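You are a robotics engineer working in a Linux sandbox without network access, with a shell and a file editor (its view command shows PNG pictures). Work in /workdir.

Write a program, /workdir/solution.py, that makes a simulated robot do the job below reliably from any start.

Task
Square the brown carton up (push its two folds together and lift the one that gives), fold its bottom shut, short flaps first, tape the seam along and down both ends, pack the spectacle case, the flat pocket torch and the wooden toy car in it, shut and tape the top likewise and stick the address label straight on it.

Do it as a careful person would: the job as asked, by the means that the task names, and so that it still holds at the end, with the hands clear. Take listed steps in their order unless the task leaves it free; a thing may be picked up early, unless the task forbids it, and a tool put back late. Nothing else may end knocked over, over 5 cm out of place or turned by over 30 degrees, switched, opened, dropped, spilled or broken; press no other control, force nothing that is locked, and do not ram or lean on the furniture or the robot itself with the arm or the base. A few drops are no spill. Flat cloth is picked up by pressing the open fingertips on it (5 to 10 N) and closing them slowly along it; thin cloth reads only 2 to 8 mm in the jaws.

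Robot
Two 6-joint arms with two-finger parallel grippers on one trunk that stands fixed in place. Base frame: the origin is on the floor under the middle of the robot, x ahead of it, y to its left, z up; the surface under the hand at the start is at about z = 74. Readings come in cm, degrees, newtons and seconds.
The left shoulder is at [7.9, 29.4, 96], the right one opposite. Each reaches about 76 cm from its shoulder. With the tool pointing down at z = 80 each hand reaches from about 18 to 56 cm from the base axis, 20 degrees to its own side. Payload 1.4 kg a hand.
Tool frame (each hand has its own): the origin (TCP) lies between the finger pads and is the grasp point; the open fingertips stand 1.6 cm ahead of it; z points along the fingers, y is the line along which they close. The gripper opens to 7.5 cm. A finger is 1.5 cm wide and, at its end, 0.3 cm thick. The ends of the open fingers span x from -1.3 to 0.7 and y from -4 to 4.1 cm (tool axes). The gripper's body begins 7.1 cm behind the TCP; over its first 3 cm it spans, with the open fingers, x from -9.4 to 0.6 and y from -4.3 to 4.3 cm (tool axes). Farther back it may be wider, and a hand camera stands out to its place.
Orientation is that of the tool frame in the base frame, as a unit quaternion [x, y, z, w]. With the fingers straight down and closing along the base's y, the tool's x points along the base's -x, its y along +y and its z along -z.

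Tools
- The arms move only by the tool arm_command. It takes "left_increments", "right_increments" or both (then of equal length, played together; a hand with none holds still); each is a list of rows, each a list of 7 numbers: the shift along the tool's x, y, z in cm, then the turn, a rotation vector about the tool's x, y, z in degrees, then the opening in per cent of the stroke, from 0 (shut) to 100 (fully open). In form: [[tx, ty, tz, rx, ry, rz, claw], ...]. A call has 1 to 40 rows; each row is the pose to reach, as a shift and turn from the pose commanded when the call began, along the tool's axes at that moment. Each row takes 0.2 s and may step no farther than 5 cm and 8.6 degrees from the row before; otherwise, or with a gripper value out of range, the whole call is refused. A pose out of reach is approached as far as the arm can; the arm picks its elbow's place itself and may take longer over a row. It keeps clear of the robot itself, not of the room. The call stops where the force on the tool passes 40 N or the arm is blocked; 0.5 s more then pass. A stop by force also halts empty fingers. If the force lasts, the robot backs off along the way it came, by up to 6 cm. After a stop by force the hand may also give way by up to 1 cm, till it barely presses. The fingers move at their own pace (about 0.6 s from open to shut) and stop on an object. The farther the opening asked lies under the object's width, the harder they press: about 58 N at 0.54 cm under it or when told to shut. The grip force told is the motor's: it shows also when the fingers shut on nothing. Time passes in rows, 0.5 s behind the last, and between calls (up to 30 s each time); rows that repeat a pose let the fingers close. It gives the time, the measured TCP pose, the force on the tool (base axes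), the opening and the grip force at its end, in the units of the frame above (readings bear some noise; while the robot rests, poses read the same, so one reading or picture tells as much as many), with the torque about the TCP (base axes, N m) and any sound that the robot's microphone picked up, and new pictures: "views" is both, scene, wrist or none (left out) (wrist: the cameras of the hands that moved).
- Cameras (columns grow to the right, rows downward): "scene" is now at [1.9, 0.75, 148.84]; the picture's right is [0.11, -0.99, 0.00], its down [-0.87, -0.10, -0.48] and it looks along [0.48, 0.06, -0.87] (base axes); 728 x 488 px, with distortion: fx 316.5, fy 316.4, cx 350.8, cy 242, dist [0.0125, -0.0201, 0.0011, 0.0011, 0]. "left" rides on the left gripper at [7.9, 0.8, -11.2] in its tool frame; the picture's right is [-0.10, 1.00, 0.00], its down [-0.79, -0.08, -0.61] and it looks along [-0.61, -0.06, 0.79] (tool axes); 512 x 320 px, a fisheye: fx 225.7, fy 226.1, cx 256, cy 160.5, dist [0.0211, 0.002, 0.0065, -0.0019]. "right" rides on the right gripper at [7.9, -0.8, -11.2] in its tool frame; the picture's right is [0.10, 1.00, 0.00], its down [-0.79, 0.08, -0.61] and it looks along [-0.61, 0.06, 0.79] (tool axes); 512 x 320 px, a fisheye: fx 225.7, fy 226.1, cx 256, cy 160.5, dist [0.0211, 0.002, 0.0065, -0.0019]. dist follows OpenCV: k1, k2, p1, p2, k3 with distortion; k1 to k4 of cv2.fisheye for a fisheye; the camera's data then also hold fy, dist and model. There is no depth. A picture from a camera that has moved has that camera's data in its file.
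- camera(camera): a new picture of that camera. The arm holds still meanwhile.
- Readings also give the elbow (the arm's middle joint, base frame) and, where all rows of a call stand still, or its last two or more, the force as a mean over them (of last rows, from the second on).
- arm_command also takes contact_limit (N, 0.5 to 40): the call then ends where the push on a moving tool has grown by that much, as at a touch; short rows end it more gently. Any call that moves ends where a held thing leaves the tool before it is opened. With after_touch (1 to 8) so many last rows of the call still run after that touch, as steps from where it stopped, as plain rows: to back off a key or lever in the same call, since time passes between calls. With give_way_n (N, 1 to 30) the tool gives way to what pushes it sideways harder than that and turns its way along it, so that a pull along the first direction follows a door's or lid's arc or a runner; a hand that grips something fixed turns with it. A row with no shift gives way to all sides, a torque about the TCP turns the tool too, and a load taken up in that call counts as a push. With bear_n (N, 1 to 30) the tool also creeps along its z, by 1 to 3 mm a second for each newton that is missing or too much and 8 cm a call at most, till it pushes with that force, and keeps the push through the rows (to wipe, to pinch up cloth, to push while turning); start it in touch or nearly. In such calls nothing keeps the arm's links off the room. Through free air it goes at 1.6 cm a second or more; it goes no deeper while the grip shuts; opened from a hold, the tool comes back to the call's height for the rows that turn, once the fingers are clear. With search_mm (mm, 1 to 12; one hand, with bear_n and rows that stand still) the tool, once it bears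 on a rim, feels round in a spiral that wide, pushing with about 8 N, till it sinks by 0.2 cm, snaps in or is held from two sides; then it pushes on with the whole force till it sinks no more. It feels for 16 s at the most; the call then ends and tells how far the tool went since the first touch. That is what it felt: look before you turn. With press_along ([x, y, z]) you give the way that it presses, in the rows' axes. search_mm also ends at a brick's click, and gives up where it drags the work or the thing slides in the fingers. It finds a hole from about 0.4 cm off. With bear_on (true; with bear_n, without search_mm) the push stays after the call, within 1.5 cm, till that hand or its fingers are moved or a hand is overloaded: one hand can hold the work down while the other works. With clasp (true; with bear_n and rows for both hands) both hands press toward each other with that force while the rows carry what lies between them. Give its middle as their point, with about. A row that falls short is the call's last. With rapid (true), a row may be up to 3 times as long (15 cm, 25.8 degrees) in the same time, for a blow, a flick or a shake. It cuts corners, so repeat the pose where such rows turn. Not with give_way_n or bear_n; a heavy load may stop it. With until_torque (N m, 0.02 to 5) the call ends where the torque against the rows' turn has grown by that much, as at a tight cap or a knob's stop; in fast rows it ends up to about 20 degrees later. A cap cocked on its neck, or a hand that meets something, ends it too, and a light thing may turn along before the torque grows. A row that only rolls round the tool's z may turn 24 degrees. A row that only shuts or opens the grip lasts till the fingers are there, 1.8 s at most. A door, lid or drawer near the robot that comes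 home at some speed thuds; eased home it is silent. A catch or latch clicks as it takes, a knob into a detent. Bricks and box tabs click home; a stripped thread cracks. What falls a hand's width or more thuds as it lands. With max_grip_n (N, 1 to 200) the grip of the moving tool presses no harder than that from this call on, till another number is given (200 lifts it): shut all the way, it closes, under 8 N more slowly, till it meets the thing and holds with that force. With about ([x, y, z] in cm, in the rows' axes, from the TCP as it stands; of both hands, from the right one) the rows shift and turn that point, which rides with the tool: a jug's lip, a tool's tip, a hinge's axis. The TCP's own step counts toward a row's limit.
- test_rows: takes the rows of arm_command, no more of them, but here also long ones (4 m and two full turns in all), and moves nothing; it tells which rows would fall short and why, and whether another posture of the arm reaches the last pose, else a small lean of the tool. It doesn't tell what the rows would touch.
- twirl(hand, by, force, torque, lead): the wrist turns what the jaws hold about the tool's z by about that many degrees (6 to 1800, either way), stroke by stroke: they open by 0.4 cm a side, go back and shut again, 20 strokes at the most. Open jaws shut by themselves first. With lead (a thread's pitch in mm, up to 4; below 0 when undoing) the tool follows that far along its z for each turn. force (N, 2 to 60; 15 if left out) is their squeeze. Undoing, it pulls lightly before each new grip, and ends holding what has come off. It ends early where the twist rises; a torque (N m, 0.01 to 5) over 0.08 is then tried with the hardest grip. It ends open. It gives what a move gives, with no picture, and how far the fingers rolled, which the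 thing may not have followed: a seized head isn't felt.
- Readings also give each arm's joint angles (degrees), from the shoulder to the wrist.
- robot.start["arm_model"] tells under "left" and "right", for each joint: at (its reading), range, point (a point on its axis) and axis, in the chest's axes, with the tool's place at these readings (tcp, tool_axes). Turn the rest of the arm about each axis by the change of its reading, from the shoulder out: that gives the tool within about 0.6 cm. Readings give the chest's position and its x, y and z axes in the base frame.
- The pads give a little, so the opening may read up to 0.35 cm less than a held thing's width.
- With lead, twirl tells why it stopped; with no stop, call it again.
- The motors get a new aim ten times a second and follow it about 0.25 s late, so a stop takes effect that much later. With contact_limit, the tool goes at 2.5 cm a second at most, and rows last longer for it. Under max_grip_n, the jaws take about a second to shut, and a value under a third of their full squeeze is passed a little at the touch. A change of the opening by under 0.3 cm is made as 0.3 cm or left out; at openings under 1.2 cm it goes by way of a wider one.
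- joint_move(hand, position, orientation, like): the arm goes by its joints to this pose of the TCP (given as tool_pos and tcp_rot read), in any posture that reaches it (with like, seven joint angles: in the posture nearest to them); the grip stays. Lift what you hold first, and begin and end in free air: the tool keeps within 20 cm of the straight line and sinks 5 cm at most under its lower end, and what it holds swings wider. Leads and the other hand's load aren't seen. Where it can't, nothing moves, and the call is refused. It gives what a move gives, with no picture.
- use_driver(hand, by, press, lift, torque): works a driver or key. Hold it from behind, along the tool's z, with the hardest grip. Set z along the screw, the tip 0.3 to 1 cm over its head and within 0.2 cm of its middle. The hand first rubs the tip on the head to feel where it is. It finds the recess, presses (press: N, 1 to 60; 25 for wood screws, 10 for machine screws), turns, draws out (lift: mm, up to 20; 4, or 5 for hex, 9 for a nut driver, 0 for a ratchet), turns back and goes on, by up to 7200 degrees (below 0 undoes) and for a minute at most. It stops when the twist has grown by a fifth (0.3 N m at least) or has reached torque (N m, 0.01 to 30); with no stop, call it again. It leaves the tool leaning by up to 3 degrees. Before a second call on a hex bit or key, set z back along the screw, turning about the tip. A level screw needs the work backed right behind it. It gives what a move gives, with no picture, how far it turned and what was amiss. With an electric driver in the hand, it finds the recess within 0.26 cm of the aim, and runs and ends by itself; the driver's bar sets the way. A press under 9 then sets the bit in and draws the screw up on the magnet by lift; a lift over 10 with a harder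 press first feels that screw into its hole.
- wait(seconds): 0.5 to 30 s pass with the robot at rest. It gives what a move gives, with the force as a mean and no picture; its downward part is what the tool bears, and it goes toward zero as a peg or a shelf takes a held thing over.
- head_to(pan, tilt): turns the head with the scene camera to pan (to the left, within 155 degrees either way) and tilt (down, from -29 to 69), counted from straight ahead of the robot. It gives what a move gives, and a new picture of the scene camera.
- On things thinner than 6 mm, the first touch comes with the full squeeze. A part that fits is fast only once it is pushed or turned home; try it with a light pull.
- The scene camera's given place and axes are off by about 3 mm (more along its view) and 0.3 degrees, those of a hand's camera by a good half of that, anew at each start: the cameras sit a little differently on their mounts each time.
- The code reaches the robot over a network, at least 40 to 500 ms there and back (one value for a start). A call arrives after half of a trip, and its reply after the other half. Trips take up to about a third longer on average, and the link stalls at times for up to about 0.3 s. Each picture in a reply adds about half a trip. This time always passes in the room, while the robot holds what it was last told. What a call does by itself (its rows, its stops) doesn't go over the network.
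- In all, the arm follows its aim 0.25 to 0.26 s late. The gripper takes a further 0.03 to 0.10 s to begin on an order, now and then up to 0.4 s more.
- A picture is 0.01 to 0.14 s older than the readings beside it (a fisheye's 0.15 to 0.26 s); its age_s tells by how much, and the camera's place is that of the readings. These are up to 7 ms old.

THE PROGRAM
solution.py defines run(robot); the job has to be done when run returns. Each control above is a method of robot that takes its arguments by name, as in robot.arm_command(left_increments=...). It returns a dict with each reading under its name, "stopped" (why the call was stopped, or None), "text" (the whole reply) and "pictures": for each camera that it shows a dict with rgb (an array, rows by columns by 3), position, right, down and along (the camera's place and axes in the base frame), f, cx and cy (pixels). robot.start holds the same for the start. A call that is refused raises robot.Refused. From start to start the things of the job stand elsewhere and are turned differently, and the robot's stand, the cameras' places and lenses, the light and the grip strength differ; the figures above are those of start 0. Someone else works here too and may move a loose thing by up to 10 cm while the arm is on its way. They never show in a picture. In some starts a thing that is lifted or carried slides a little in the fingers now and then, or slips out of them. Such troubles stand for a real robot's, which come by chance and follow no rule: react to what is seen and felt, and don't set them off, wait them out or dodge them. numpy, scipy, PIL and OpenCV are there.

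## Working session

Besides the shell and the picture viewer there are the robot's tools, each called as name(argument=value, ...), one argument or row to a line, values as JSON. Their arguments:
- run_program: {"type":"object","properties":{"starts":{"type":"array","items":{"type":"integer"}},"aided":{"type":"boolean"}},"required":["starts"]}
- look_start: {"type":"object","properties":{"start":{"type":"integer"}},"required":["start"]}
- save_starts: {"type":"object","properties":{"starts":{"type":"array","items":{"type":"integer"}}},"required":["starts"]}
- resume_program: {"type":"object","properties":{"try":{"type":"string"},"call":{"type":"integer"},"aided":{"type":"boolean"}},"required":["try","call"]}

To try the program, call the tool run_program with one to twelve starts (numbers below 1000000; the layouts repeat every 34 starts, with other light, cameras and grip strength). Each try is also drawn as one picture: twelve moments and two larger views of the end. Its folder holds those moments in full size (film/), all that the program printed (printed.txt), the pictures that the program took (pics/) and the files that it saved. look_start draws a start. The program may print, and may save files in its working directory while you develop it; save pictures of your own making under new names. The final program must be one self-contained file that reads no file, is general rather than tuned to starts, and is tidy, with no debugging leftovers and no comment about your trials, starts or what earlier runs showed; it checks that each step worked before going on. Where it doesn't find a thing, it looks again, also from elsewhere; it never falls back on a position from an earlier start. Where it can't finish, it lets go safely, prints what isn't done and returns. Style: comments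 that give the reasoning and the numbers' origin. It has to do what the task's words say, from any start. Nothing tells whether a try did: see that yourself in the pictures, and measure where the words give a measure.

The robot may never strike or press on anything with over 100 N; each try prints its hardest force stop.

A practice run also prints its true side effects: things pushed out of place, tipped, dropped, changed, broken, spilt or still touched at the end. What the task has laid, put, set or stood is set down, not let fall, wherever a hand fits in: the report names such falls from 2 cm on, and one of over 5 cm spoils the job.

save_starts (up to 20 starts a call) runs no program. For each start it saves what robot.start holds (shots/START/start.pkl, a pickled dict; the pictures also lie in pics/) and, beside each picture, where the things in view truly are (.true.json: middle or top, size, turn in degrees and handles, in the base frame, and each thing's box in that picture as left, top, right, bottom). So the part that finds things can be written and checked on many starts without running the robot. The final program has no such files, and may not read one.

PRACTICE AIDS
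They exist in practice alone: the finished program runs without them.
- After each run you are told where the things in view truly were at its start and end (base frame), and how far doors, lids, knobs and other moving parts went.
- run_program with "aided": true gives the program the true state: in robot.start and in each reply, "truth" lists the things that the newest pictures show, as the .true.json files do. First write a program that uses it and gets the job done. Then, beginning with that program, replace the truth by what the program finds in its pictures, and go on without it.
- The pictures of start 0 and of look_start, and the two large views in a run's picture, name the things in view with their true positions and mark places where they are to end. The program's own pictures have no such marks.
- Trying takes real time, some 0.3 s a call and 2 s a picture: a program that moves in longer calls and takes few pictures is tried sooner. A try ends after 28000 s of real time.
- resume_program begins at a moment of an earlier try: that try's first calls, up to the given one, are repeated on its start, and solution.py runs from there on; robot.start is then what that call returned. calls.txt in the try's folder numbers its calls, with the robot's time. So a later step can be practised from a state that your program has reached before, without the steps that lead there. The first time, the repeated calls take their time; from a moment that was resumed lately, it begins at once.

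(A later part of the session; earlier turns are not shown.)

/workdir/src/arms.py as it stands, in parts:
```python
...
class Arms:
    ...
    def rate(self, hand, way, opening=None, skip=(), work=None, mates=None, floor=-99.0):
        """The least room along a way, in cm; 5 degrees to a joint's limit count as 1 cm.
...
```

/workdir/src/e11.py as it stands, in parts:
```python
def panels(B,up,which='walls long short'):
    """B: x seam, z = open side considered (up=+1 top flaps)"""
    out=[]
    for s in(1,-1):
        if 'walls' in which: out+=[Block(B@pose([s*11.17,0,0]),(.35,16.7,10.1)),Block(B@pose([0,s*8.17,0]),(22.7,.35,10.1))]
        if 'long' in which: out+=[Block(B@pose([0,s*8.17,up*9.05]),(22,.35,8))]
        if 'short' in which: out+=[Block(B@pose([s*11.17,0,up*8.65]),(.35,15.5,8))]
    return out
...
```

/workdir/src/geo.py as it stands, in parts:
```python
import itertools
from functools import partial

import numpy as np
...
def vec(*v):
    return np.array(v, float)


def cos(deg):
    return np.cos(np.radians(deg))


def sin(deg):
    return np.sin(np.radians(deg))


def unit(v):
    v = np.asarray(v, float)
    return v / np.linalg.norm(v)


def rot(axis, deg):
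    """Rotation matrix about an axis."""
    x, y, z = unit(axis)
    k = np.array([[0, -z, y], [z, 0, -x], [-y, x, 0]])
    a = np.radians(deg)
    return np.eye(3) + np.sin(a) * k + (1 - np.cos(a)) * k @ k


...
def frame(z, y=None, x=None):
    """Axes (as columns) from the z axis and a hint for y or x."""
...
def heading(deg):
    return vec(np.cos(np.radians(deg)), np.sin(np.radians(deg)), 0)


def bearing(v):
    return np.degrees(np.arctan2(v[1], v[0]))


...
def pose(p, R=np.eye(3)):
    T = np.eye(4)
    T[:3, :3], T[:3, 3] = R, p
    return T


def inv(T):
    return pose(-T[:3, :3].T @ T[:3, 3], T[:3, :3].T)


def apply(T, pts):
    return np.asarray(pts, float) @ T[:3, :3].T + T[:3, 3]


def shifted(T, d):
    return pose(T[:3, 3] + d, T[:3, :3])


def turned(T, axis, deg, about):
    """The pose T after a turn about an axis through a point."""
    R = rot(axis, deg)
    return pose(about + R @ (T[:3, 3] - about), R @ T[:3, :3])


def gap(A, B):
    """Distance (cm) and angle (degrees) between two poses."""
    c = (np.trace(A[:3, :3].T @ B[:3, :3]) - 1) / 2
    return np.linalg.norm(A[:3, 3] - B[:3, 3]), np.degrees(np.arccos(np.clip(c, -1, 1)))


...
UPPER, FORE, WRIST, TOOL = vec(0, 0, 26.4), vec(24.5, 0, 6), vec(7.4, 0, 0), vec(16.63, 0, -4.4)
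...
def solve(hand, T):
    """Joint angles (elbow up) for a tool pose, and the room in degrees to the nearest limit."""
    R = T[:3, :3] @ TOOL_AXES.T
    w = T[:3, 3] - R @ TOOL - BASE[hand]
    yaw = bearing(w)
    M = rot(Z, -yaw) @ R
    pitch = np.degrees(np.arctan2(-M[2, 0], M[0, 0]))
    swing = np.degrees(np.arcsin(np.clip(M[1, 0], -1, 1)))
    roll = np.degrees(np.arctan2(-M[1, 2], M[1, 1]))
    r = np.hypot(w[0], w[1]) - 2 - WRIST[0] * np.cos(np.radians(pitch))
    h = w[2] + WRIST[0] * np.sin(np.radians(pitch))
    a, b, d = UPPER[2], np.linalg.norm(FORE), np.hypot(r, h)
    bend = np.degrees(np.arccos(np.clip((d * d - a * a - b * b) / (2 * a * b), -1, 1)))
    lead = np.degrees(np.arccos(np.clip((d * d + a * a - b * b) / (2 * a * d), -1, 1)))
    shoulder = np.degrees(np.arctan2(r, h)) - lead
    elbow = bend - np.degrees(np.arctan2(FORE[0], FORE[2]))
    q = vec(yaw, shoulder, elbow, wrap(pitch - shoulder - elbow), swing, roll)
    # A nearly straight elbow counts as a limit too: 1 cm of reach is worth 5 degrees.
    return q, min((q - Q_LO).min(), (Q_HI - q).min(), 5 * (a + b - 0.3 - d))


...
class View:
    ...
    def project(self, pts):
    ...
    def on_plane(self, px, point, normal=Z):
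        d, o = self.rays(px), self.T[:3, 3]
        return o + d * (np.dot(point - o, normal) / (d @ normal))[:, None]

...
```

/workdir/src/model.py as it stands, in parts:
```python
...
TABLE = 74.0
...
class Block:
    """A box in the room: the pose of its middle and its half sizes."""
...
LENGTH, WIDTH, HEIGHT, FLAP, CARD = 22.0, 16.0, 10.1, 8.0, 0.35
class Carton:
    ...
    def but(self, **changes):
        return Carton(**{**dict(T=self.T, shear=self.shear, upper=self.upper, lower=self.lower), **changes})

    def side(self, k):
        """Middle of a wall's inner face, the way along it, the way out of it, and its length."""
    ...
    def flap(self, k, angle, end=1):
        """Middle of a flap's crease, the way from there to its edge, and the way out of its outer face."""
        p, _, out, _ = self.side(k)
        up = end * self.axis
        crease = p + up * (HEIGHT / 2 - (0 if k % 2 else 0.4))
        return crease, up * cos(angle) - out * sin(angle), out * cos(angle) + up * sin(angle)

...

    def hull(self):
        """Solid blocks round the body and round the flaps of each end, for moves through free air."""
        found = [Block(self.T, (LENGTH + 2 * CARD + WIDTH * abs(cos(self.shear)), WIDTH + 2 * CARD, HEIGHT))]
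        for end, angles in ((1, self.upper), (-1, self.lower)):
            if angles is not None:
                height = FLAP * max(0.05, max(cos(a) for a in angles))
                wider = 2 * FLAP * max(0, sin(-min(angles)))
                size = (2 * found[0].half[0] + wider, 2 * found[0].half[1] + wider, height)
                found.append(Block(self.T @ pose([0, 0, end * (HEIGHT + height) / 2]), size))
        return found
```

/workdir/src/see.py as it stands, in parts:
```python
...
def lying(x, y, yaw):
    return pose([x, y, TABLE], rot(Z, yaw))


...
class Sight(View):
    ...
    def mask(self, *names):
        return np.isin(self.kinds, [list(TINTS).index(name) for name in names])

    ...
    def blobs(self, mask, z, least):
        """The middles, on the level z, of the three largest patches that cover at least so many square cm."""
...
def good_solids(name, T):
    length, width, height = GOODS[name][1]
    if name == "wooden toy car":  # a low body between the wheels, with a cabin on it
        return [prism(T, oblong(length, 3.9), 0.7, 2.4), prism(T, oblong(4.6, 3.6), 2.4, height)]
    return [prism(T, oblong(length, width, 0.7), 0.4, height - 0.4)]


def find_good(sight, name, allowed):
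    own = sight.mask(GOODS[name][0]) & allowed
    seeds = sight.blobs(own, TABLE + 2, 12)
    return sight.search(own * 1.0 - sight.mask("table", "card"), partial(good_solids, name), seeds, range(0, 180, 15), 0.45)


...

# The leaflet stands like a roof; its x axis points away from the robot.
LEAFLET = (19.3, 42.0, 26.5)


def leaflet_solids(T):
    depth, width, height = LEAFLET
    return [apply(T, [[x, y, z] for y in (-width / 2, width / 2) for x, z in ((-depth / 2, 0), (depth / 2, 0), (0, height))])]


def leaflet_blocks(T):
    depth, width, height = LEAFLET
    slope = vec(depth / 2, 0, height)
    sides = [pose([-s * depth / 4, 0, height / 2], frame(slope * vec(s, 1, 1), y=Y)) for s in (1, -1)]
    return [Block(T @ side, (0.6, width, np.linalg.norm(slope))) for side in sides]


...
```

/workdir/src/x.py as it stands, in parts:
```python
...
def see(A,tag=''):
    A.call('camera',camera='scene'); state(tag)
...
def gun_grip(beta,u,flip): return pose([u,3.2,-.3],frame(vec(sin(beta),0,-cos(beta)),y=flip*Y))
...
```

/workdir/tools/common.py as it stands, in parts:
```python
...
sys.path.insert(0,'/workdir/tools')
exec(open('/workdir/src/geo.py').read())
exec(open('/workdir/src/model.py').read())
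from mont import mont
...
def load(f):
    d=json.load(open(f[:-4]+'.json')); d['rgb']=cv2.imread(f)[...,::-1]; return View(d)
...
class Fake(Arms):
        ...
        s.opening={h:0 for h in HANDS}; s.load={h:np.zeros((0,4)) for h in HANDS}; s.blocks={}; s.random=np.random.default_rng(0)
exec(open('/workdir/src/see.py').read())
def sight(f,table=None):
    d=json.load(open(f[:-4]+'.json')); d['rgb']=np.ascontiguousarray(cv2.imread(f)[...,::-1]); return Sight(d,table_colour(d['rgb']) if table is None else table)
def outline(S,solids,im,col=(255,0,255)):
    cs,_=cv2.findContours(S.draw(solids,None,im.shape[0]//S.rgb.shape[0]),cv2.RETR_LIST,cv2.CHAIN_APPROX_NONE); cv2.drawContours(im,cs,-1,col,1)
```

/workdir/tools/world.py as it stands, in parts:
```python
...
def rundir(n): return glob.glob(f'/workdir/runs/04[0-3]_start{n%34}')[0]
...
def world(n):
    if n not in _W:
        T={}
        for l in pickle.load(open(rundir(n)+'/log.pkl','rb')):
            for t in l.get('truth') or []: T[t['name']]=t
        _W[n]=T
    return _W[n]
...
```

View /workdir/view/m.png

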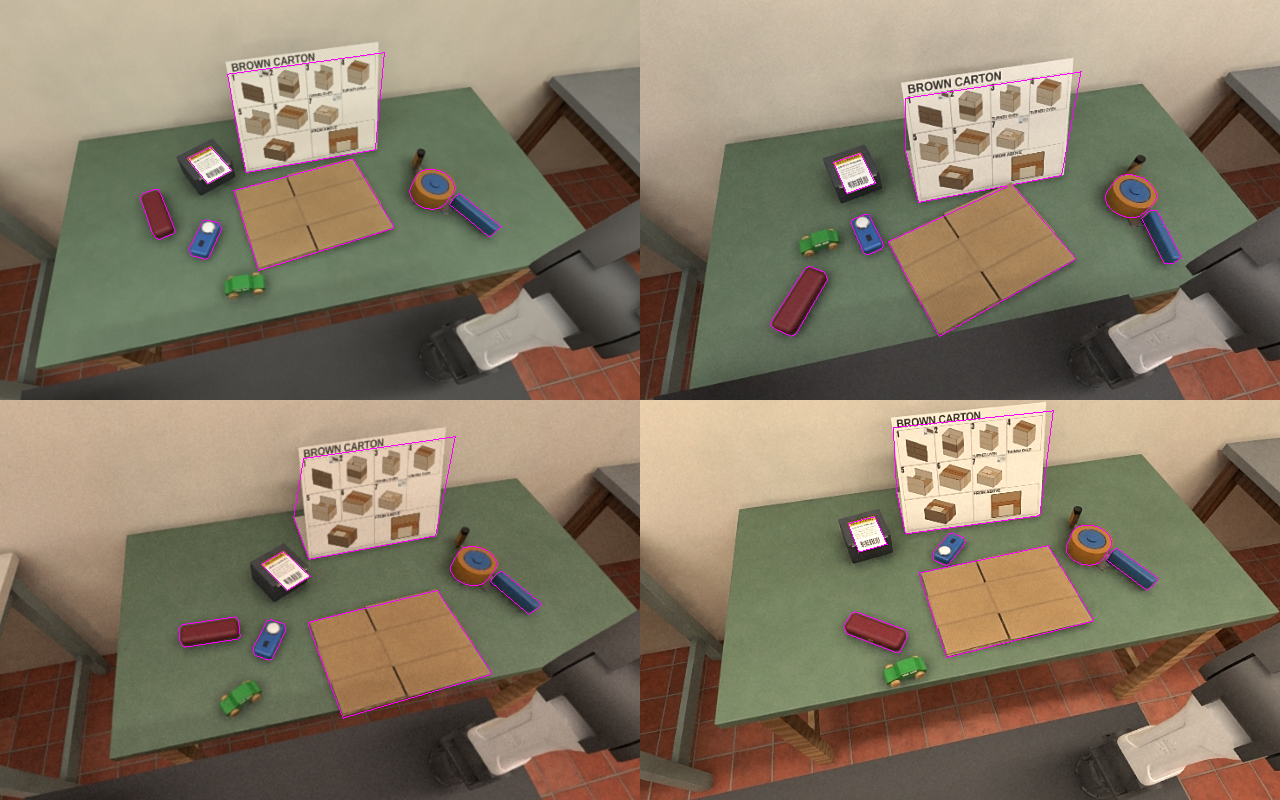

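```bash
cd /workdir; ./py - <<'E'
from world import *
S=sight(rundir(12)+'/pics/004_scene.png'); R=pickle.load(open('view/found.pkl','rb'))[12]
print(apply(inv(R['carton leaflet']),S.on_plane([[322,102],[493,78]],100.5*Z)))
E
sed -n '/^def square/,/^def [a-z_]*(/p' src/dev.py; sed -n '/^def main/,$p' src/e10.py; sed -n '/^def main/,$p' src/e13.py;  sed -n '/^def gun_blocks/,$p' src/e16.py | head -60; grep -n "^def" src/e16.py src/dev.py
```

```text
[[  5.64  20.71  26.5 ]
 [  5.37 -21.65  26.5 ]]
def square(b,upto=100):
    tl=30; hl,hr=.25,.9
    c,r,a=carton_true(b)
    lf=c-11*r; rf=c+27*r
    RL=frame(-Z*cs(tl)+r*sn(tl),x=-a); RR=frame(-Z*cs(tl)-r*sn(tl),x=-a)
    b.go2([tip(lf-1.5*r+5*Z,RL)],[tip(rf+2*r+5*Z,RR)])
    b.go2([tip(lf-1.5*r+.1*Z,RL)],[tip(rf+2*r-.7*Z,RR)],step=1,hold=2)
    zl=apply(b.at('left'),TIP)[2]+hl; zr=apply(b.at('right'),TIP)[2]+hr
    pl=lf+(zl-74)*Z; pr=rf+(zr-74)*Z
    b.go2([tip(pl-1.2*r,RL)],[tip(pr+1.2*r,RR)],step=1)
    settle(b,{'left':tip(pl,RL),'right':tip(pr,RR)})
    pl=pl+(b.cmd['left'][2,3]-tip(pl,RL)[2,3])*Z; pr=pr+(b.cmd['right'][2,3]-tip(pr,RR)[2,3])*Z
    b.go2([tip(pl,RL)],[tip(pr,RR)],step=.5)
    L=[];R=[]
    for ph,F in [(2,8),(2,24),(4,24),(7,20),(12,14),(20,10),(35,7),(50,5),(70,4),(90,4),(upto,4)]:
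        p=pr+16*(r*(cs(ph)-cs(2))+Z*(sn(ph)-sn(2))); d=unit(p-pl)
        L.append(loaded('left',tip(pl,RL),F*r*cs(ph/2),pl)); R.append(loaded('right',tip(p,RR),-F*d,p))
    b.go2(L,R,step=1,views='scene'); b.state('squared')
def main(robot):
    A=Arms(robot); A.opening={'left':0,'right':7.5}
    A.call('camera',camera='scene'); true_things(A); B=true_box()
    A.blocks['box']=[Block(B,(22.7,16.7,26))]
    r,a=B[:3,0],B[:3,2]; H=B[:3,3]-5.05*a+8.1*Z
    goal=vec(42,-13,92.2)
    def make(p,dl,flip,gy):
        gr=heading(gy); ga=np.cross(Z,gr); Hg=goal+8.1*ga
        def at(Hh,rr,pp,back=0):
            aa=np.cross(Z,rr); z0=aa*cos(pp)-Z*sin(pp); z=z0*cos(dl)+rr*sin(dl)
            return pose(Hh-5.8*z0-back*z,frame(z,y=flip*np.cross(z0,rr)))
        T=at(H,r,p); low=-Z*8*sin(p)*.85+a*0; mid=heading((bearing(r)+gy)/2)
        return [shifted(at(H,r,p,5),low),shifted(at(H,r,p,-.5),low),T,at(H+5*Z+3*a,r,p+15),at(Hg+6*Z-5*ga,mid,72),at(Hg+5*Z-3*ga,gr,90),at(Hg+2.5*Z-ga,gr,92),at(Hg,gr,90)]
    h='right'
    res=A.choose(h,make,[(20,30,40),range(-30,31,15),(1,-1),(-100,-115,-130)],cost=lambda p,d,f,s:p*.02+abs(d)*.01,skip=['box'],opening=7.5); print(res[:2]); W=res[2]
    pin=B[:3,3]-9*r+8.35*Z
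    res=A.choose('left',lambda t,az,ro:[aimed(pin+4*Z,t,az,ro),aimed(pin,t,az,ro)],[(30,45),range(60,151,30),range(0,360,45)],skip=['box'],extra=A.blocks['box']); print(res[:2]); P=res[2]
    A.travel('left',P[0]); A.move('left',P[1],loaded('left',P[1],-4*Z,pin),step=1)
    A.travel(h,W[0]); A.move(h,*W[1:3],step=1.5,views='scene'); A.jaws(h,0,views='scene'); state('pinched')
    A.move('left',shifted(P[0],-2*r+Z),shifted(P[0],-16*r+4*Z))
    for T in W[3:]:
        A.move(h,T,step=1.5,turn=5,hold=1,views='scene'); state()
    A.jaws(h,4); A.move(h,W[-1]@pose([0,0,-5]),views='scene'); state('free'); print(true_box())
def main(robot):
    A=Arms(robot); A.opening={'left':4.5,'right':4.5}
    see(A); true_things(A); K=true_carton(); put(A,K)
    c,al=K.middle,K.shear; dg=bearing(11*K.seam+8*K.across)
    def box(c,dg,al): return Carton(pose(c,rot(Z,dg-bearing(11*X+8*heading(al)))),al)
    def at(h,c,dg,al,pitch,dev,roll,back=0):
        s=1 if h=='right' else -1
        half=np.sqrt(22.7**2+16.7**2+2*22.7*16.7*cos(al))/2
        p=c+s*heading(dg)*(half-2.25/np.tan(np.radians(al/2))+back)-1.5*Z
        return pointing(p,pitch,dg+(180 if s>0 else 0)+dev,roll)
    goal=vec(42,-4,c[2]); d2=-72
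    plan=[(c,dg,al,6),(c,dg,al,0),(c,dg,70,0),((c+goal)/2,(dg+d2)/2,80,0),(goal,d2,85,0),(goal,d2,100,0),(goal,d2,90,4)]
    W=need(A.choose_both(lambda h,*k:[at(h,*p[:3],*k,p[3]) for p in plan],[(0,15,30),range(-30,31,15),(0,-30,30)],cost=lambda p,d,r:abs(d)*.01+abs(wrap(r,180))*.01,skip=['box'],work=[box(*p[:3]).blocks() for p in plan]),'corners',-.2)[1]
    def go(*ps,**k): both(A,{h:[at(h,*p[:3],*W[h],p[3]) for p in ps] for h in HANDS},**k)
    for h in HANDS: A.travel(h,at(h,*plan[0][:3],*W[h],6))
    go(*plan[1:5],step=1,turn=4,views='scene'); state(85)
    a=85
    for _ in range(4):
        go(plan[6],step=1,hold=3,views='scene'); state('free')
        e=90-true_carton().shear
        if e<2 or DRY: break
        a+=e; go((goal,d2,a,0),step=1,hold=3,views='scene'); state(('push',a))
    K=true_carton() if not DRY else box(goal,d2,90); put(A,K)
    ang=[-8,0,25,50,75,90,105]
    def short(h,p0,p1,dev,roll):
        k=0 if h=='right' else 2
        return [pointing(K.on_flap(k,a,6.3,0,1.5 if a<0 else .3),p0+(p1-p0)*max(a,0)/105,bearing(-K.side(k)[2])+dev,roll) for a in ang]
    A.opening={'left':0,'right':0}
    W=need(A.choose_both(short,[(0,15,30),(30,45,60),range(-45,46,15),(0,-45,45,90,-90)],cost=lambda p,q,d,r:abs(d)*.005+abs(r)*.003,skip=['box'],work=[K.but(upper=(max(a,0),0,max(a,0),0)).blocks() for a in ang]),'short')[2]
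    for h in HANDS: A.travel(h,W[h][0])
    for i,j in((1,4),(4,6),(6,7)):
        both(A,{h:W[h][i:j] for h in HANDS},step=1.2,hold=1,views='scene'); state(ang[j-1])
    both(A,{h:W[h][4:2:-1] for h in HANDS},step=1.2,hold=3,views='scene'); state('off')
    A.call('wait',seconds=8); see(A,'8s')
src/e16.py:2:def need(r,tag,least=0):
src/e16.py:6:def pointing(p,pitch,az,roll):
src/e16.py:10:def both(A,W,**k): return A.glide(left=W['left'],right=W['right'],**k)
src/e16.py:11:def see(A,tag=''):
src/e16.py:13:def true_carton():
src/e16.py:24:def put(A,K): A.blocks['box']=K.hull()
src/e16.py:25:def main(robot):
src/dev.py:4:def spline(T0, way, step, turn):
src/dev.py:80:def look_pose(h,target,eye):
src/dev.py:88:def look_at(h,target,eye,up=22,pref=None):
src/dev.py:98:def tip(p,R): return pose(p-R@TIP,R)
src/dev.py:99:def cs(a): return np.cos(np.radians(a))
src/dev.py:100:def sn(a): return np.sin(np.radians(a))
src/dev.py:101:def quiet_end():
src/dev.py:103:def settle(b,targets,n=2,tol=.06):
src/dev.py:108:def gun_pose(p,n,t,th):
src/dev.py:111:def gun_true(g):
src/dev.py:114:def grip_on_gun(beta,u=-20.,w=-.5): return pose([u,3.2,w],frame(vec(sn(beta),0,-cs(beta)),y=Y))
src/dev.py:115:def carton_true(b):
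src/dev.py:118:def square(b,upto=100):
```

```bash
cd /workdir; sed -n '/^def main/,$p' src/e16.py; sed -n '/^def main/,$p' src/e17.py; cat tools/scan.py; sed -n '103,107p' src/dev.py
```

```text
def main(robot):
    A=Arms(robot); A.opening={'left':4,'right':4}
    see(A); true_things(A); K=true_carton(); put(A,K)
    A.opening={'left':0,'right':0}; A.glide(left=[shifted(A.aim['left'],-7*K.seam+2*Z)],right=[shifted(A.aim['right'],7*K.seam+2*Z)])
    A.travel('left',pose([36,25,98],DOWN))
    h='right'
    for k in(1,3):
        def at(a,p,flip,back=0):
            crease,edge,face=K.flap(k,a); e=K.seam*(1 if h=='right' else -1)
            z=-e*cos(p)-edge*sin(p)
            return pose(crease+5.5*edge+CARD/2*face+8.7*e-back*z,frame(z,y=flip*face))
        a0=K.upper[k]
        plan=[(a0,5),(a0,0),(20,0),(40,0),(60,0),(78,0),(45,0),(45,5)]
        def flaps(a): u=list(K.upper); u[k]=a; return [b for i,b in enumerate(K.but(upper=u).blocks()) if i!=3*k+1]
        W=need(A.choose(h,lambda *c:[at(a,*c,b) for a,b in plan],[(0,10,20,30,45),(1,-1)],cost=lambda p,f:abs(p-15)*.01,skip=['box'],opening=0,work=[flaps(a) for a,_ in plan]),'pinch',-.5)[2]
        A.opening[h]=4; A.travel(h,W[0])
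        def go(ix,tag,**k): A.move(h,*[W[i] for i in ix],step=1.2,turn=4,views='scene',**k); state(tag); print(A.force(h),A.now[h+'_wrist_torque'],A.width(h))
        go([1],'in'); A.opening[h]=0; go([1],'shut',hold=3)
        go([2],20); go([3],40); go([4,5],78); A.call('wait',seconds=10); go([6],45)
        A.opening[h]=3; go([6],'open',hold=2); go([7],'free')
        K=true_carton() if not DRY else K.but(upper=(90,50,90,50 if k==3 else 0)); put(A,K)
    A.travel('right',pose([36,-40,95],DOWN)); A.opening['left']=7.5
    top=K.middle+5.4*Z-7*K.seam
    def press(p,s,dev): 
        return [pointing(top+d*Z,p,bearing(s*K.seam)+dev,0) for d in(7,3,0)]
    W=need(A.choose('left',press,[(35,45,55,65),(1,),(0,)],cost=lambda p,s,d:abs(p-50)*.02,skip=['box'],work=[K.blocks(),[],K.but(upper=(90,90,90,90)).blocks()]),'press')[2]
    A.travel('left',W[0]); A.move('left',*W[1:],step=1,hold=2,views='scene'); state('down'); print(A.force('left'),A.tip('left')-top)
    for F in(10,20):
        A.move('left',loaded('left',W[2],-F*Z,top),step=.5,hold=3,views='scene'); state(F); print(A.force('left'),A.tip('left')-top)
def main(robot):
    A=Arms(robot); A.opening={'left':3,'right':7.5}; h='right'
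    see(A); K=true_carton(); put(A,K)
    top=K.middle+5.4*Z-7*K.seam
    P=pointing(top,35,bearing(K.seam),0); A.move('left',loaded('left',P,(-8*Z,top)),hold=3); A.move('left',loaded('left',P,(-14*Z,top)),hold=1,views='scene'); state('held')
    TRUTH.setdefault('blue tape gun',dict(centre=[40.4,-56.6,76.9],yaw=10,size=[30.7,12.5,5.8])); true_things(A); G=gun_true(); A.blocks['blue tape gun']=gun_blocks(G)
    mid=apply(G,[-20,3.2,0])
    def spot(a,dx,dy): return shifted(turned(G,Z,a,mid),vec(dx,dy,0))
    def pick(G,H): return [G@H@pose([0,0,-7]),G@H,shifted(G@H,4*Z)]
    r=need(A.choose(h,lambda a,dx,dy,b:pick(spot(a,dx,dy),gun_grip(b,-19.5,-1)),[range(0,91,15),(0,5,10),(0,5),(10,20)],cost=lambda a,x,y,b:a*.01+x*.02+y*.02+abs(b-20)*.03,skip=['blue tape gun'],work=None),'flipped')
    a,dx,dy,beta=r[1]; G2=spot(a,dx,dy); H=gun_grip(beta,-19.5,-1)
    W=need(A.choose(h,lambda b:pick(G,gun_grip(b,-20,1))[:2]+pick(G2,gun_grip(b,-20,1))[1::-1],[(10,20,30)],skip=['blue tape gun']),'turn')[2]
    A.travel(h,W[0]); A.move(h,W[1],step=1.5); A.jaws(h,0); A.move(h,shifted(W[1],.5*Z),shifted(W[2],.5*Z),W[2],step=1.5,turn=5); A.jaws(h,7.5); A.move(h,W[3],views='both')
    G=gun_true() if not DRY else G2; print('gun',gap(G,G2)); A.blocks['blue tape gun']=gun_blocks(G)
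    W=pick(G,H); A.travel(h,W[0]); A.move(h,W[1],step=1.5); A.jaws(h,0); A.move(h,shifted(W[1],12*Z),views='both'); print(TRUTH['blue tape gun'],A.width(h))
    del A.blocks['blue tape gun']; A.load[h]=np.column_stack([apply(inv(H),GUN[:,:3]),GUN[:,3]])
    KEEP.update(H=H,KT=K.T)
    t=-K.seam; o=K.middle+5.4*Z
    def at(s,z,lean,F=0*Z):
        G=gun_pose(o+s*t+z*Z,t,lean); return loaded(h,G@H,(F,G[:3,3]),(4.5*Z,apply(G,GUN_MID)))
    run=[at(-17,-5,-8),at(-12.55,-5,-8),at(-12.55,1.2,-8),at(-3,1.2,-8)]
    print('rate',A.rate(h,run,skip=['box'],mates=[A.shape('left',solve('left',A.at('left'))[0])]*4))
    A.travel(h,run[0],step=2.5,turn=5); A.call('head_to',pan=-10,tilt=45); print(TRUTH['blue tape gun'],apply(A.at(h)@inv(H),[-14.15,5,0]))
from common import *
exec(open('/workdir/src/x.py').read())
A=Fake()
def pinch(K,k,a,reach,along,phi,flip,back=0):
    c,e,f=K.flap(k,a); al=K.side(k)[1]; z=-e*cos(phi)+al*sin(phi)
    return pose(c+reach*e+along*al+CARD/2*f-back*z,frame(z,y=flip*f))
def shorts(K,top):
    ang=[-8,0,30,60,90,115,top]
    def mk(h,p0,p1,dev,roll,n):
        k=0 if h=='right' else 2
        return [pointing(K.on_flap(k,a,6.3,n,1.5 if a<0 else .3),p0+(p1-p0)*np.clip(a/110,0,1),bearing(-K.side(k)[2])+dev,roll) for a in ang]
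    return A.choose_both(mk,[(15,30,45),(50,65,80),range(-60,61,20),(0,-45,45,90,-90),(0,)],opening=0,work=[K.but(upper=(max(a,0),0,max(a,0),0)).blocks() for a in ang])
def longs(K,h,k):
    ang=[0,0,30,55,78]; sg=(1 if k==1 else -1)*(1 if h=='left' else -1)
    def mk(phi,flip): return [pinch(K,k,a,5.5,sg*8.7,-sg*phi,flip,5 if i==0 else 0) for i,a in enumerate(ang)]
    return A.choose(h,mk,[(90,80,70,60),(1,-1)],opening=1.5,work=[K.but(upper=(90,a if k==1 else 45,90,a if k==3 else 0)).blocks()[:] for a in ang])
def both_pinch(K):
    shear=[50,90,130]
    def mk(h,al,phi,flip):
        k=1 if h=='left' else 3
        return [pinch(K.but(shear=s),k,0,5.8,al,phi,flip,b) for s,b in((50,5),(50,0),(90,0),(130,0),(90,5))]
    return A.choose_both(mk,[(-5,0,5),range(-60,61,15),(1,-1)],opening=2,work=[K.but(shear=s).blocks() for s in(50,50,90,130,90)])
if __name__=='__main__':
  for x,y in((46,-22),(42,-22),(46,-15),(50,-22)):
    for psi in(-45,-55,-65):
        out=f'{x} {y} {psi}:'
        for z,top in((87.1,155),(79.45,135)):
            K=Carton(pose([x,y,z],rot(Z,psi)),lower=(0,0,0,0) if z>80 else None)
            r=shorts(K,top); out+=' | short %.1f %s'%(r[0],r[1] and r[1]['right'][:4])
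            out+=' long %.1f %.1f'%(longs(K,'left',1)[0],longs(K,'left',3)[0])
            if z>80: r=both_pinch(K); out+=' pp %.1f'%r[0]
        print(out,flush=True)
def settle(b,targets,n=2,tol=.06):
    for _ in range(n):
        e={h:T[:3,3]-b.at(h)[:3,3] for h,T in targets.items()}
        if max(abs(v[2]) for v in e.values())<tol: break
        b.play({h:[shifted(b.cmd[h],e[h][2]*Z)] for h in e})
```

```bash
cd /workdir; python3 - <<'E'
import re
def sub(f,a,b,n=1):
    s=open(f).read(); assert a in s,(f,a); open(f,'w').write(s.replace(a,b) if n==0 else s.replace(a,b,n))
sub('src/geo.py','''def rot(axis, deg):''','''def cross(a, b):
    return vec(a[1] * b[2] - a[2] * b[1], a[2] * b[0] - a[0] * b[2], a[0] * b[1] - a[1] * b[0])


def rot(axis, deg):''')
for f in('geo','model'): sub(f'src/{f}.py','np.cross','cross',0)
sub('src/geo.py','''    x, y, z = unit(axis)
    k = np.array([[0, -z, y], [z, 0, -x], [-y, x, 0]])
    a = np.radians(deg)
    return np.eye(3) + np.sin(a) * k + (1 - np.cos(a)) * k @ k''','''    (x, y, z), c, s = unit(axis).tolist(), cos(deg), sin(deg)
    t = 1 - c
    return np.array([[c + x * x * t, x * y * t - z * s, x * z * t + y * s],
                     [x * y * t + z * s, c + y * y * t, y * z * t - x * s],
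                     [x * z * t - y * s, y * z * t + x * s, c + z * z * t]])''')
sub('src/geo.py','return np.cos(np.radians(deg))\n','return math.cos(math.radians(deg))\n'); sub('src/geo.py','return np.sin(np.radians(deg))\n','return math.sin(math.radians(deg))\n')
sub('src/geo.py','import itertools\n','import itertools\nimport math\n')
sub('src/geo.py','return v / np.linalg.norm(v)','return v / math.sqrt(v @ v)')
sub('src/geo.py','return vec(np.cos(np.radians(deg)), np.sin(np.radians(deg)), 0)','return vec(cos(deg), sin(deg), 0)')
sub('src/geo.py','return np.degrees(np.arctan2(v[1], v[0]))','return math.degrees(math.atan2(v[1], v[0]))')
sub('src/geo.py','''    pitch = np.degrees(np.arctan2(-M[2, 0], M[0, 0]))
    swing = np.degrees(np.arcsin(np.clip(M[1, 0], -1, 1)))
    roll = np.degrees(np.arctan2(-M[1, 2], M[1, 1]))
    r = np.hypot(w[0], w[1]) - 2 - WRIST[0] * np.cos(np.radians(pitch))
    h = w[2] + WRIST[0] * np.sin(np.radians(pitch))
    a, b, d = UPPER[2], np.linalg.norm(FORE), np.hypot(r, h)
    bend = np.degrees(np.arccos(np.clip((d * d - a * a - b * b) / (2 * a * b), -1, 1)))
    lead = np.degrees(np.arccos(np.clip((d * d + a * a - b * b) / (2 * a * d), -1, 1)))
    shoulder = np.degrees(np.arctan2(r, h)) - lead
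    elbow = bend - np.degrees(np.arctan2(FORE[0], FORE[2]))''','''    pitch, swing, roll = bearing((M[0, 0], -M[2, 0])), 90 - acos(M[1, 0]), bearing((M[1, 1], -M[1, 2]))
    r = math.hypot(w[0], w[1]) - 2 - WRIST[0] * cos(pitch)
    h = w[2] + WRIST[0] * sin(pitch)
    a, b, d = UPPER[2], math.hypot(*FORE), math.hypot(r, h)
    shoulder = bearing((h, r)) - acos((d * d + a * a - b * b) / (2 * a * d))
    elbow = acos((d * d - a * a - b * b) / (2 * a * b)) - bearing((FORE[2], FORE[0]))''')
sub('src/geo.py','def unit(v):','def acos(c):\n    return math.degrees(math.acos(max(-1.0, min(1.0, c))))\n\n\ndef unit(v):')
sub('src/geo.py','''    c = (np.trace(A[:3, :3].T @ B[:3, :3]) - 1) / 2
    return np.linalg.norm(A[:3, 3] - B[:3, 3]), np.degrees(np.arccos(np.clip(c, -1, 1)))''','''    return np.linalg.norm(A[:3, 3] - B[:3, 3]), acos((np.sum(A[:3, :3] * B[:3, :3]) - 1) / 2)''')
sub('src/model.py','''    def hull(self):''','''    def panels(self):
        """The corners of the walls and flaps, and of the whole body if an end is shut."""
        found = []
        for k in range(4):
            p, along, out, length = self.side(k)
            ends = np.outer((-1, 1), along * length / 2)
            found.append(np.vstack([p + out * CARD + ends + e * self.axis * HEIGHT / 2 for e in (1, -1)]))
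            for end, angles in ((1, self.upper), (-1, self.lower)):
                if angles is not None:
                    crease, edge, face = self.flap(k, angles[k], end)
                    found.append(np.vstack([crease + face * CARD + ends * 0.97 + r * edge for r in (0, FLAP)]))
        if self.upper is None or self.lower is None:
            found.append(np.vstack(found[::len(found) // 4]))
        return found

    def moved(self, shift=0 * Z, yaw=0.0):
        return self.but(T=shifted(turned(self.T, Z, yaw, self.middle), shift))

    def resting(self, above=0.0):
        """The same carton with its lowest point on the table, or so far above it."""
        floor = CARD if self.lower is None and self.axis[2] > 0.99 else 0
        return self.moved((TABLE + above + floor - np.vstack(self.panels())[:, 2].min()) * Z)

    def hull(self):''')
sub('src/see.py','own * 1.0 - sight.mask("table", "card"), partial','own * 1.0 - sight.mask("table"), partial')
sub('src/see.py','''# The leaflet stands like a roof; its x axis points away from the robot.
LEAFLET = (19.3, 42.0, 26.5)


def leaflet_solids(T):
    depth, width, height = LEAFLET
    return [apply(T, [[x, y, z] for y in (-width / 2, width / 2) for x, z in ((-depth / 2, 0), (depth / 2, 0), (0, height))])]


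def leaflet_blocks(T):
    depth, width, height = LEAFLET
    slope = vec(depth / 2, 0, height)
    sides = [pose([-s * depth / 4, 0, height / 2], frame(slope * vec(s, 1, 1), y=Y)) for s in (1, -1)]
    return [Block(T @ side, (0.6, width, np.linalg.norm(slope))) for side in sides]
''','''# The leaflet stands like a roof, with x pointing away from the robot: its width, front foot, ridge and back foot.
LEAFLET, FOOT, RIDGE, BACK = 42.0, vec(-10.4, 0, 0), vec(5.3, 0, 26.5), vec(8.9, 0, 0)


def leaflet_solids(T):
    return [apply(T, [p + side * LEAFLET / 2 * Y for side in (-1, 1) for p in (FOOT, RIDGE, BACK)])]


def leaflet_blocks(T):
    return [Block(T @ pose((p + RIDGE) / 2, frame(RIDGE - p, y=Y)), (0.6, LEAFLET, np.linalg.norm(RIDGE - p)))
            for p in (FOOT, BACK)]
''')
E
./py tools/_a.py | tail -9
cat > tools/_b.py <<'E'
from common import *
exec(open('/workdir/src/x.py').read())
A=Fake()
print('flipped grip: handle place -> feasible gun yaws')
for x in(28,34,40,46,52):
    out=''
    for y in(-50,-56,-62,-68):
        ok=[]
        for yaw in range(-30,121,10):
            G=pose([x,y,76.9],rot(Z,yaw))@pose([19.5,-3.2,0]); H=gun_grip(20,-19.5,-1)
            if A.rate('right',[G@H@pose([0,0,-7]),G@H,shifted(G@H,8*Z)])>1.2: ok.append(yaw)
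        out+=f' y{y}: {ok[:1]+ok[-1:]}'
    print(x,out)
R=pickle.load(open('/workdir/view/found.pkl','rb'))
print([(n,*apply(r['blue tape gun'],[-19.5,3.2,0])[:2].round().astype(int).tolist(),round(bearing(r['blue tape gun'][:3,0]))) for n,r in R.items()])
print([(n,round(float(r['outline'][:,0,0].min())),round(apply(r['carton leaflet'],FOOT)[0])) for n,r in R.items()])
E
./py tools/_b.py
```

```text
33 no wooden toy car
0.5403528213500977
brown carton       31 [-0.11  0.02  0.66] [0.4  0.34 0.45] [0.81 0.95 1.37]
blue tape gun      10 [0.26 0.08 0.7 ] [0.43 0.38 0.57] [0.84 0.73 1.57]
spectacle case     34 [0.07 0.11 0.02] [0.45 0.36 0.41] [0.97 0.88 0.86]
flat pocket torch  34 [-0.1   0.07 -0.25] [0.43 0.33 0.75] [0.92 0.8  1.75]
address label      34 [ 0.    0.11 -0.09] [0.53 0.35 0.38] [1.06 0.79 0.8 ]
carton leaflet     4 [ 1.54 -0.33 -0.38] [0.16 0.51 0.48] [1.81 1.01 1.09]
wooden toy car     4 [0.26 0.2  2.27] [0.71 0.24 1.77] [0.93 0.53 4.75]
flipped grip: handle place -> feasible gun yaws
28  y-50: [10, 120] y-56: [10, 110] y-62: [10, 70] y-68: [0, 50]
34  y-50: [20, 120] y-56: [20, 90] y-62: [10, 60] y-68: [10, 40]
40  y-50: [30, 90] y-56: [20, 70] y-62: [20, 50] y-68: [20, 30]
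46  y-50: [40, 80] y-56: [30, 60] y-62: [30, 40] y-68: [20, 20]
52  y-50: [40, 60] y-56: [30, 40] y-62: [] y-68: []
[(0, 36, -59, 11), (1, 42, -58, 24), (2, 37, -55, 12), (3, 46, -64, 11), (4, 39, -59, 26), (5, 53, -66, -3), (6, 43, -75, 22), (7, 52, -60, 4), (8, 51, -64, 11), (9, 45, -54, 0), (10, 56, -64, 26), (11, 56, -60, -12), (12, 34, -66, -7), (13, 46, -69, 11), (14, 53, -52, -4), (15, 40, -73, 5), (16, 49, -62, 23), (17, 37, -55, 11), (18, 54, -61, 29), (19, 45, -49, -8), (20, 47, -56, 11), (21, 36, -57, 20), (22, 47, -71, 19), (23, 53, -68, 36), (24, 51, -64, 10), (25, 47, -75, 6), (26, 51, -63, 15), (27, 47, -67, -4), (28, 46, -57, 1), (29, 42, -58, 30), (30, 36, -65, 11), (31, 38, -64, 21), (32, 55, -65, 24), (33, 40, -57, -7)]
[(0, 18, 65), (1, 22, 69), (2, 22, 72), (3, 27, 76), (4, 22, 69), (5, 32, 72), (6, 23, 70), (7, 32, 76), (8, 32, 81), (9, 17, 61), (10, 32, 72), (11, 32, 75), (12, 18, 55), (13, 27, 75), (14, 33, 78), (15, 22, 68), (16, 31, 80), (17, 21, 69), (18, 33, 80), (19, 22, 67), (20, 27, 73), (21, 18, 67), (22, 22, 70), (23, 27, 76), (24, 32, 81), (25, 18, 60), (26, 27, 76), (27, 27, 73), (28, 22, 65), (29, 23, 71), (30, 18, 66), (31, 17, 63), (32, 32, 80), (33, 18, 62)]
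```

```bash
cd /workdir; ./py - <<'E'
from world import *
ims=[]
C=np.array([(60,90,60),(255,200,120),(255,120,0),(255,0,0),(0,0,255),(0,255,0),(150,150,150),(120,40,40)],np.uint8)
for n in (0,4,17,28):
    S=sight(rundir(n)+'/pics/004_scene.png'); t=world(n)['wooden toy car']; T=lying(*t['centre'][:2],t['yaw'])
    own=S.mask('lime'); r=S.fit(own*1.-S.mask('table'),lambda *p:good_solids('wooden toy car',lying(*p)),[(*t['centre'][:2],t['yaw'])],(2,2,12)); print(r,t['centre'],t['yaw'],S.blobs(own,76,12))
    p=S.project(T[:3,3]+2*Z).astype(int); s=np.s_[(p[1]-32)*5:(p[1]+32)*5,(p[0]-32)*5:(p[0]+32)*5]
    a=cv2.resize(S.rgb[...,::-1],None,fx=5,fy=5,interpolation=cv2.INTER_CUBIC); b=cv2.resize(C[S.kinds][...,::-1],None,fx=5,fy=5,interpolation=0)
    for im in(a,b): outline(S,good_solids('wooden toy car',lying(*r[0])),im)
    ims.append(np.vstack([a[s],b[s]]))
cv2.imwrite('view/m.png',np.hstack(ims))
E
```

```text
(array([  27.6 ,    6.72, -166.  ]), np.float64(0.7341849148418491), np.float64(0.13914233576642335)) [27.4, 6.9, 75.9] -165.0 [array([27.3 ,  6.81, 76.  ])]
(array([27.23,  3.28, 78.49]), np.float64(0.6972834443874936), np.float64(0.139723218862122)) [27.9, 3.4, 75.9] 78.0 [array([27.53,  3.2 , 76.  ])]
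(array([ 30.58,   5.37, -70.34]), np.float64(0.7157340224629758), np.float64(0.11629062717423716)) [31.4, 5.1, 75.9] -76.0 [array([30.7 ,  5.48, 76.  ])]
(array([  35.2 ,   10.85, -116.79]), np.float64(0.6882859968913382), np.float64(0.15006358626536667)) [35.2, 10.7, 75.9] -112.0 [array([35.45, 10.66, 76.  ])]
```

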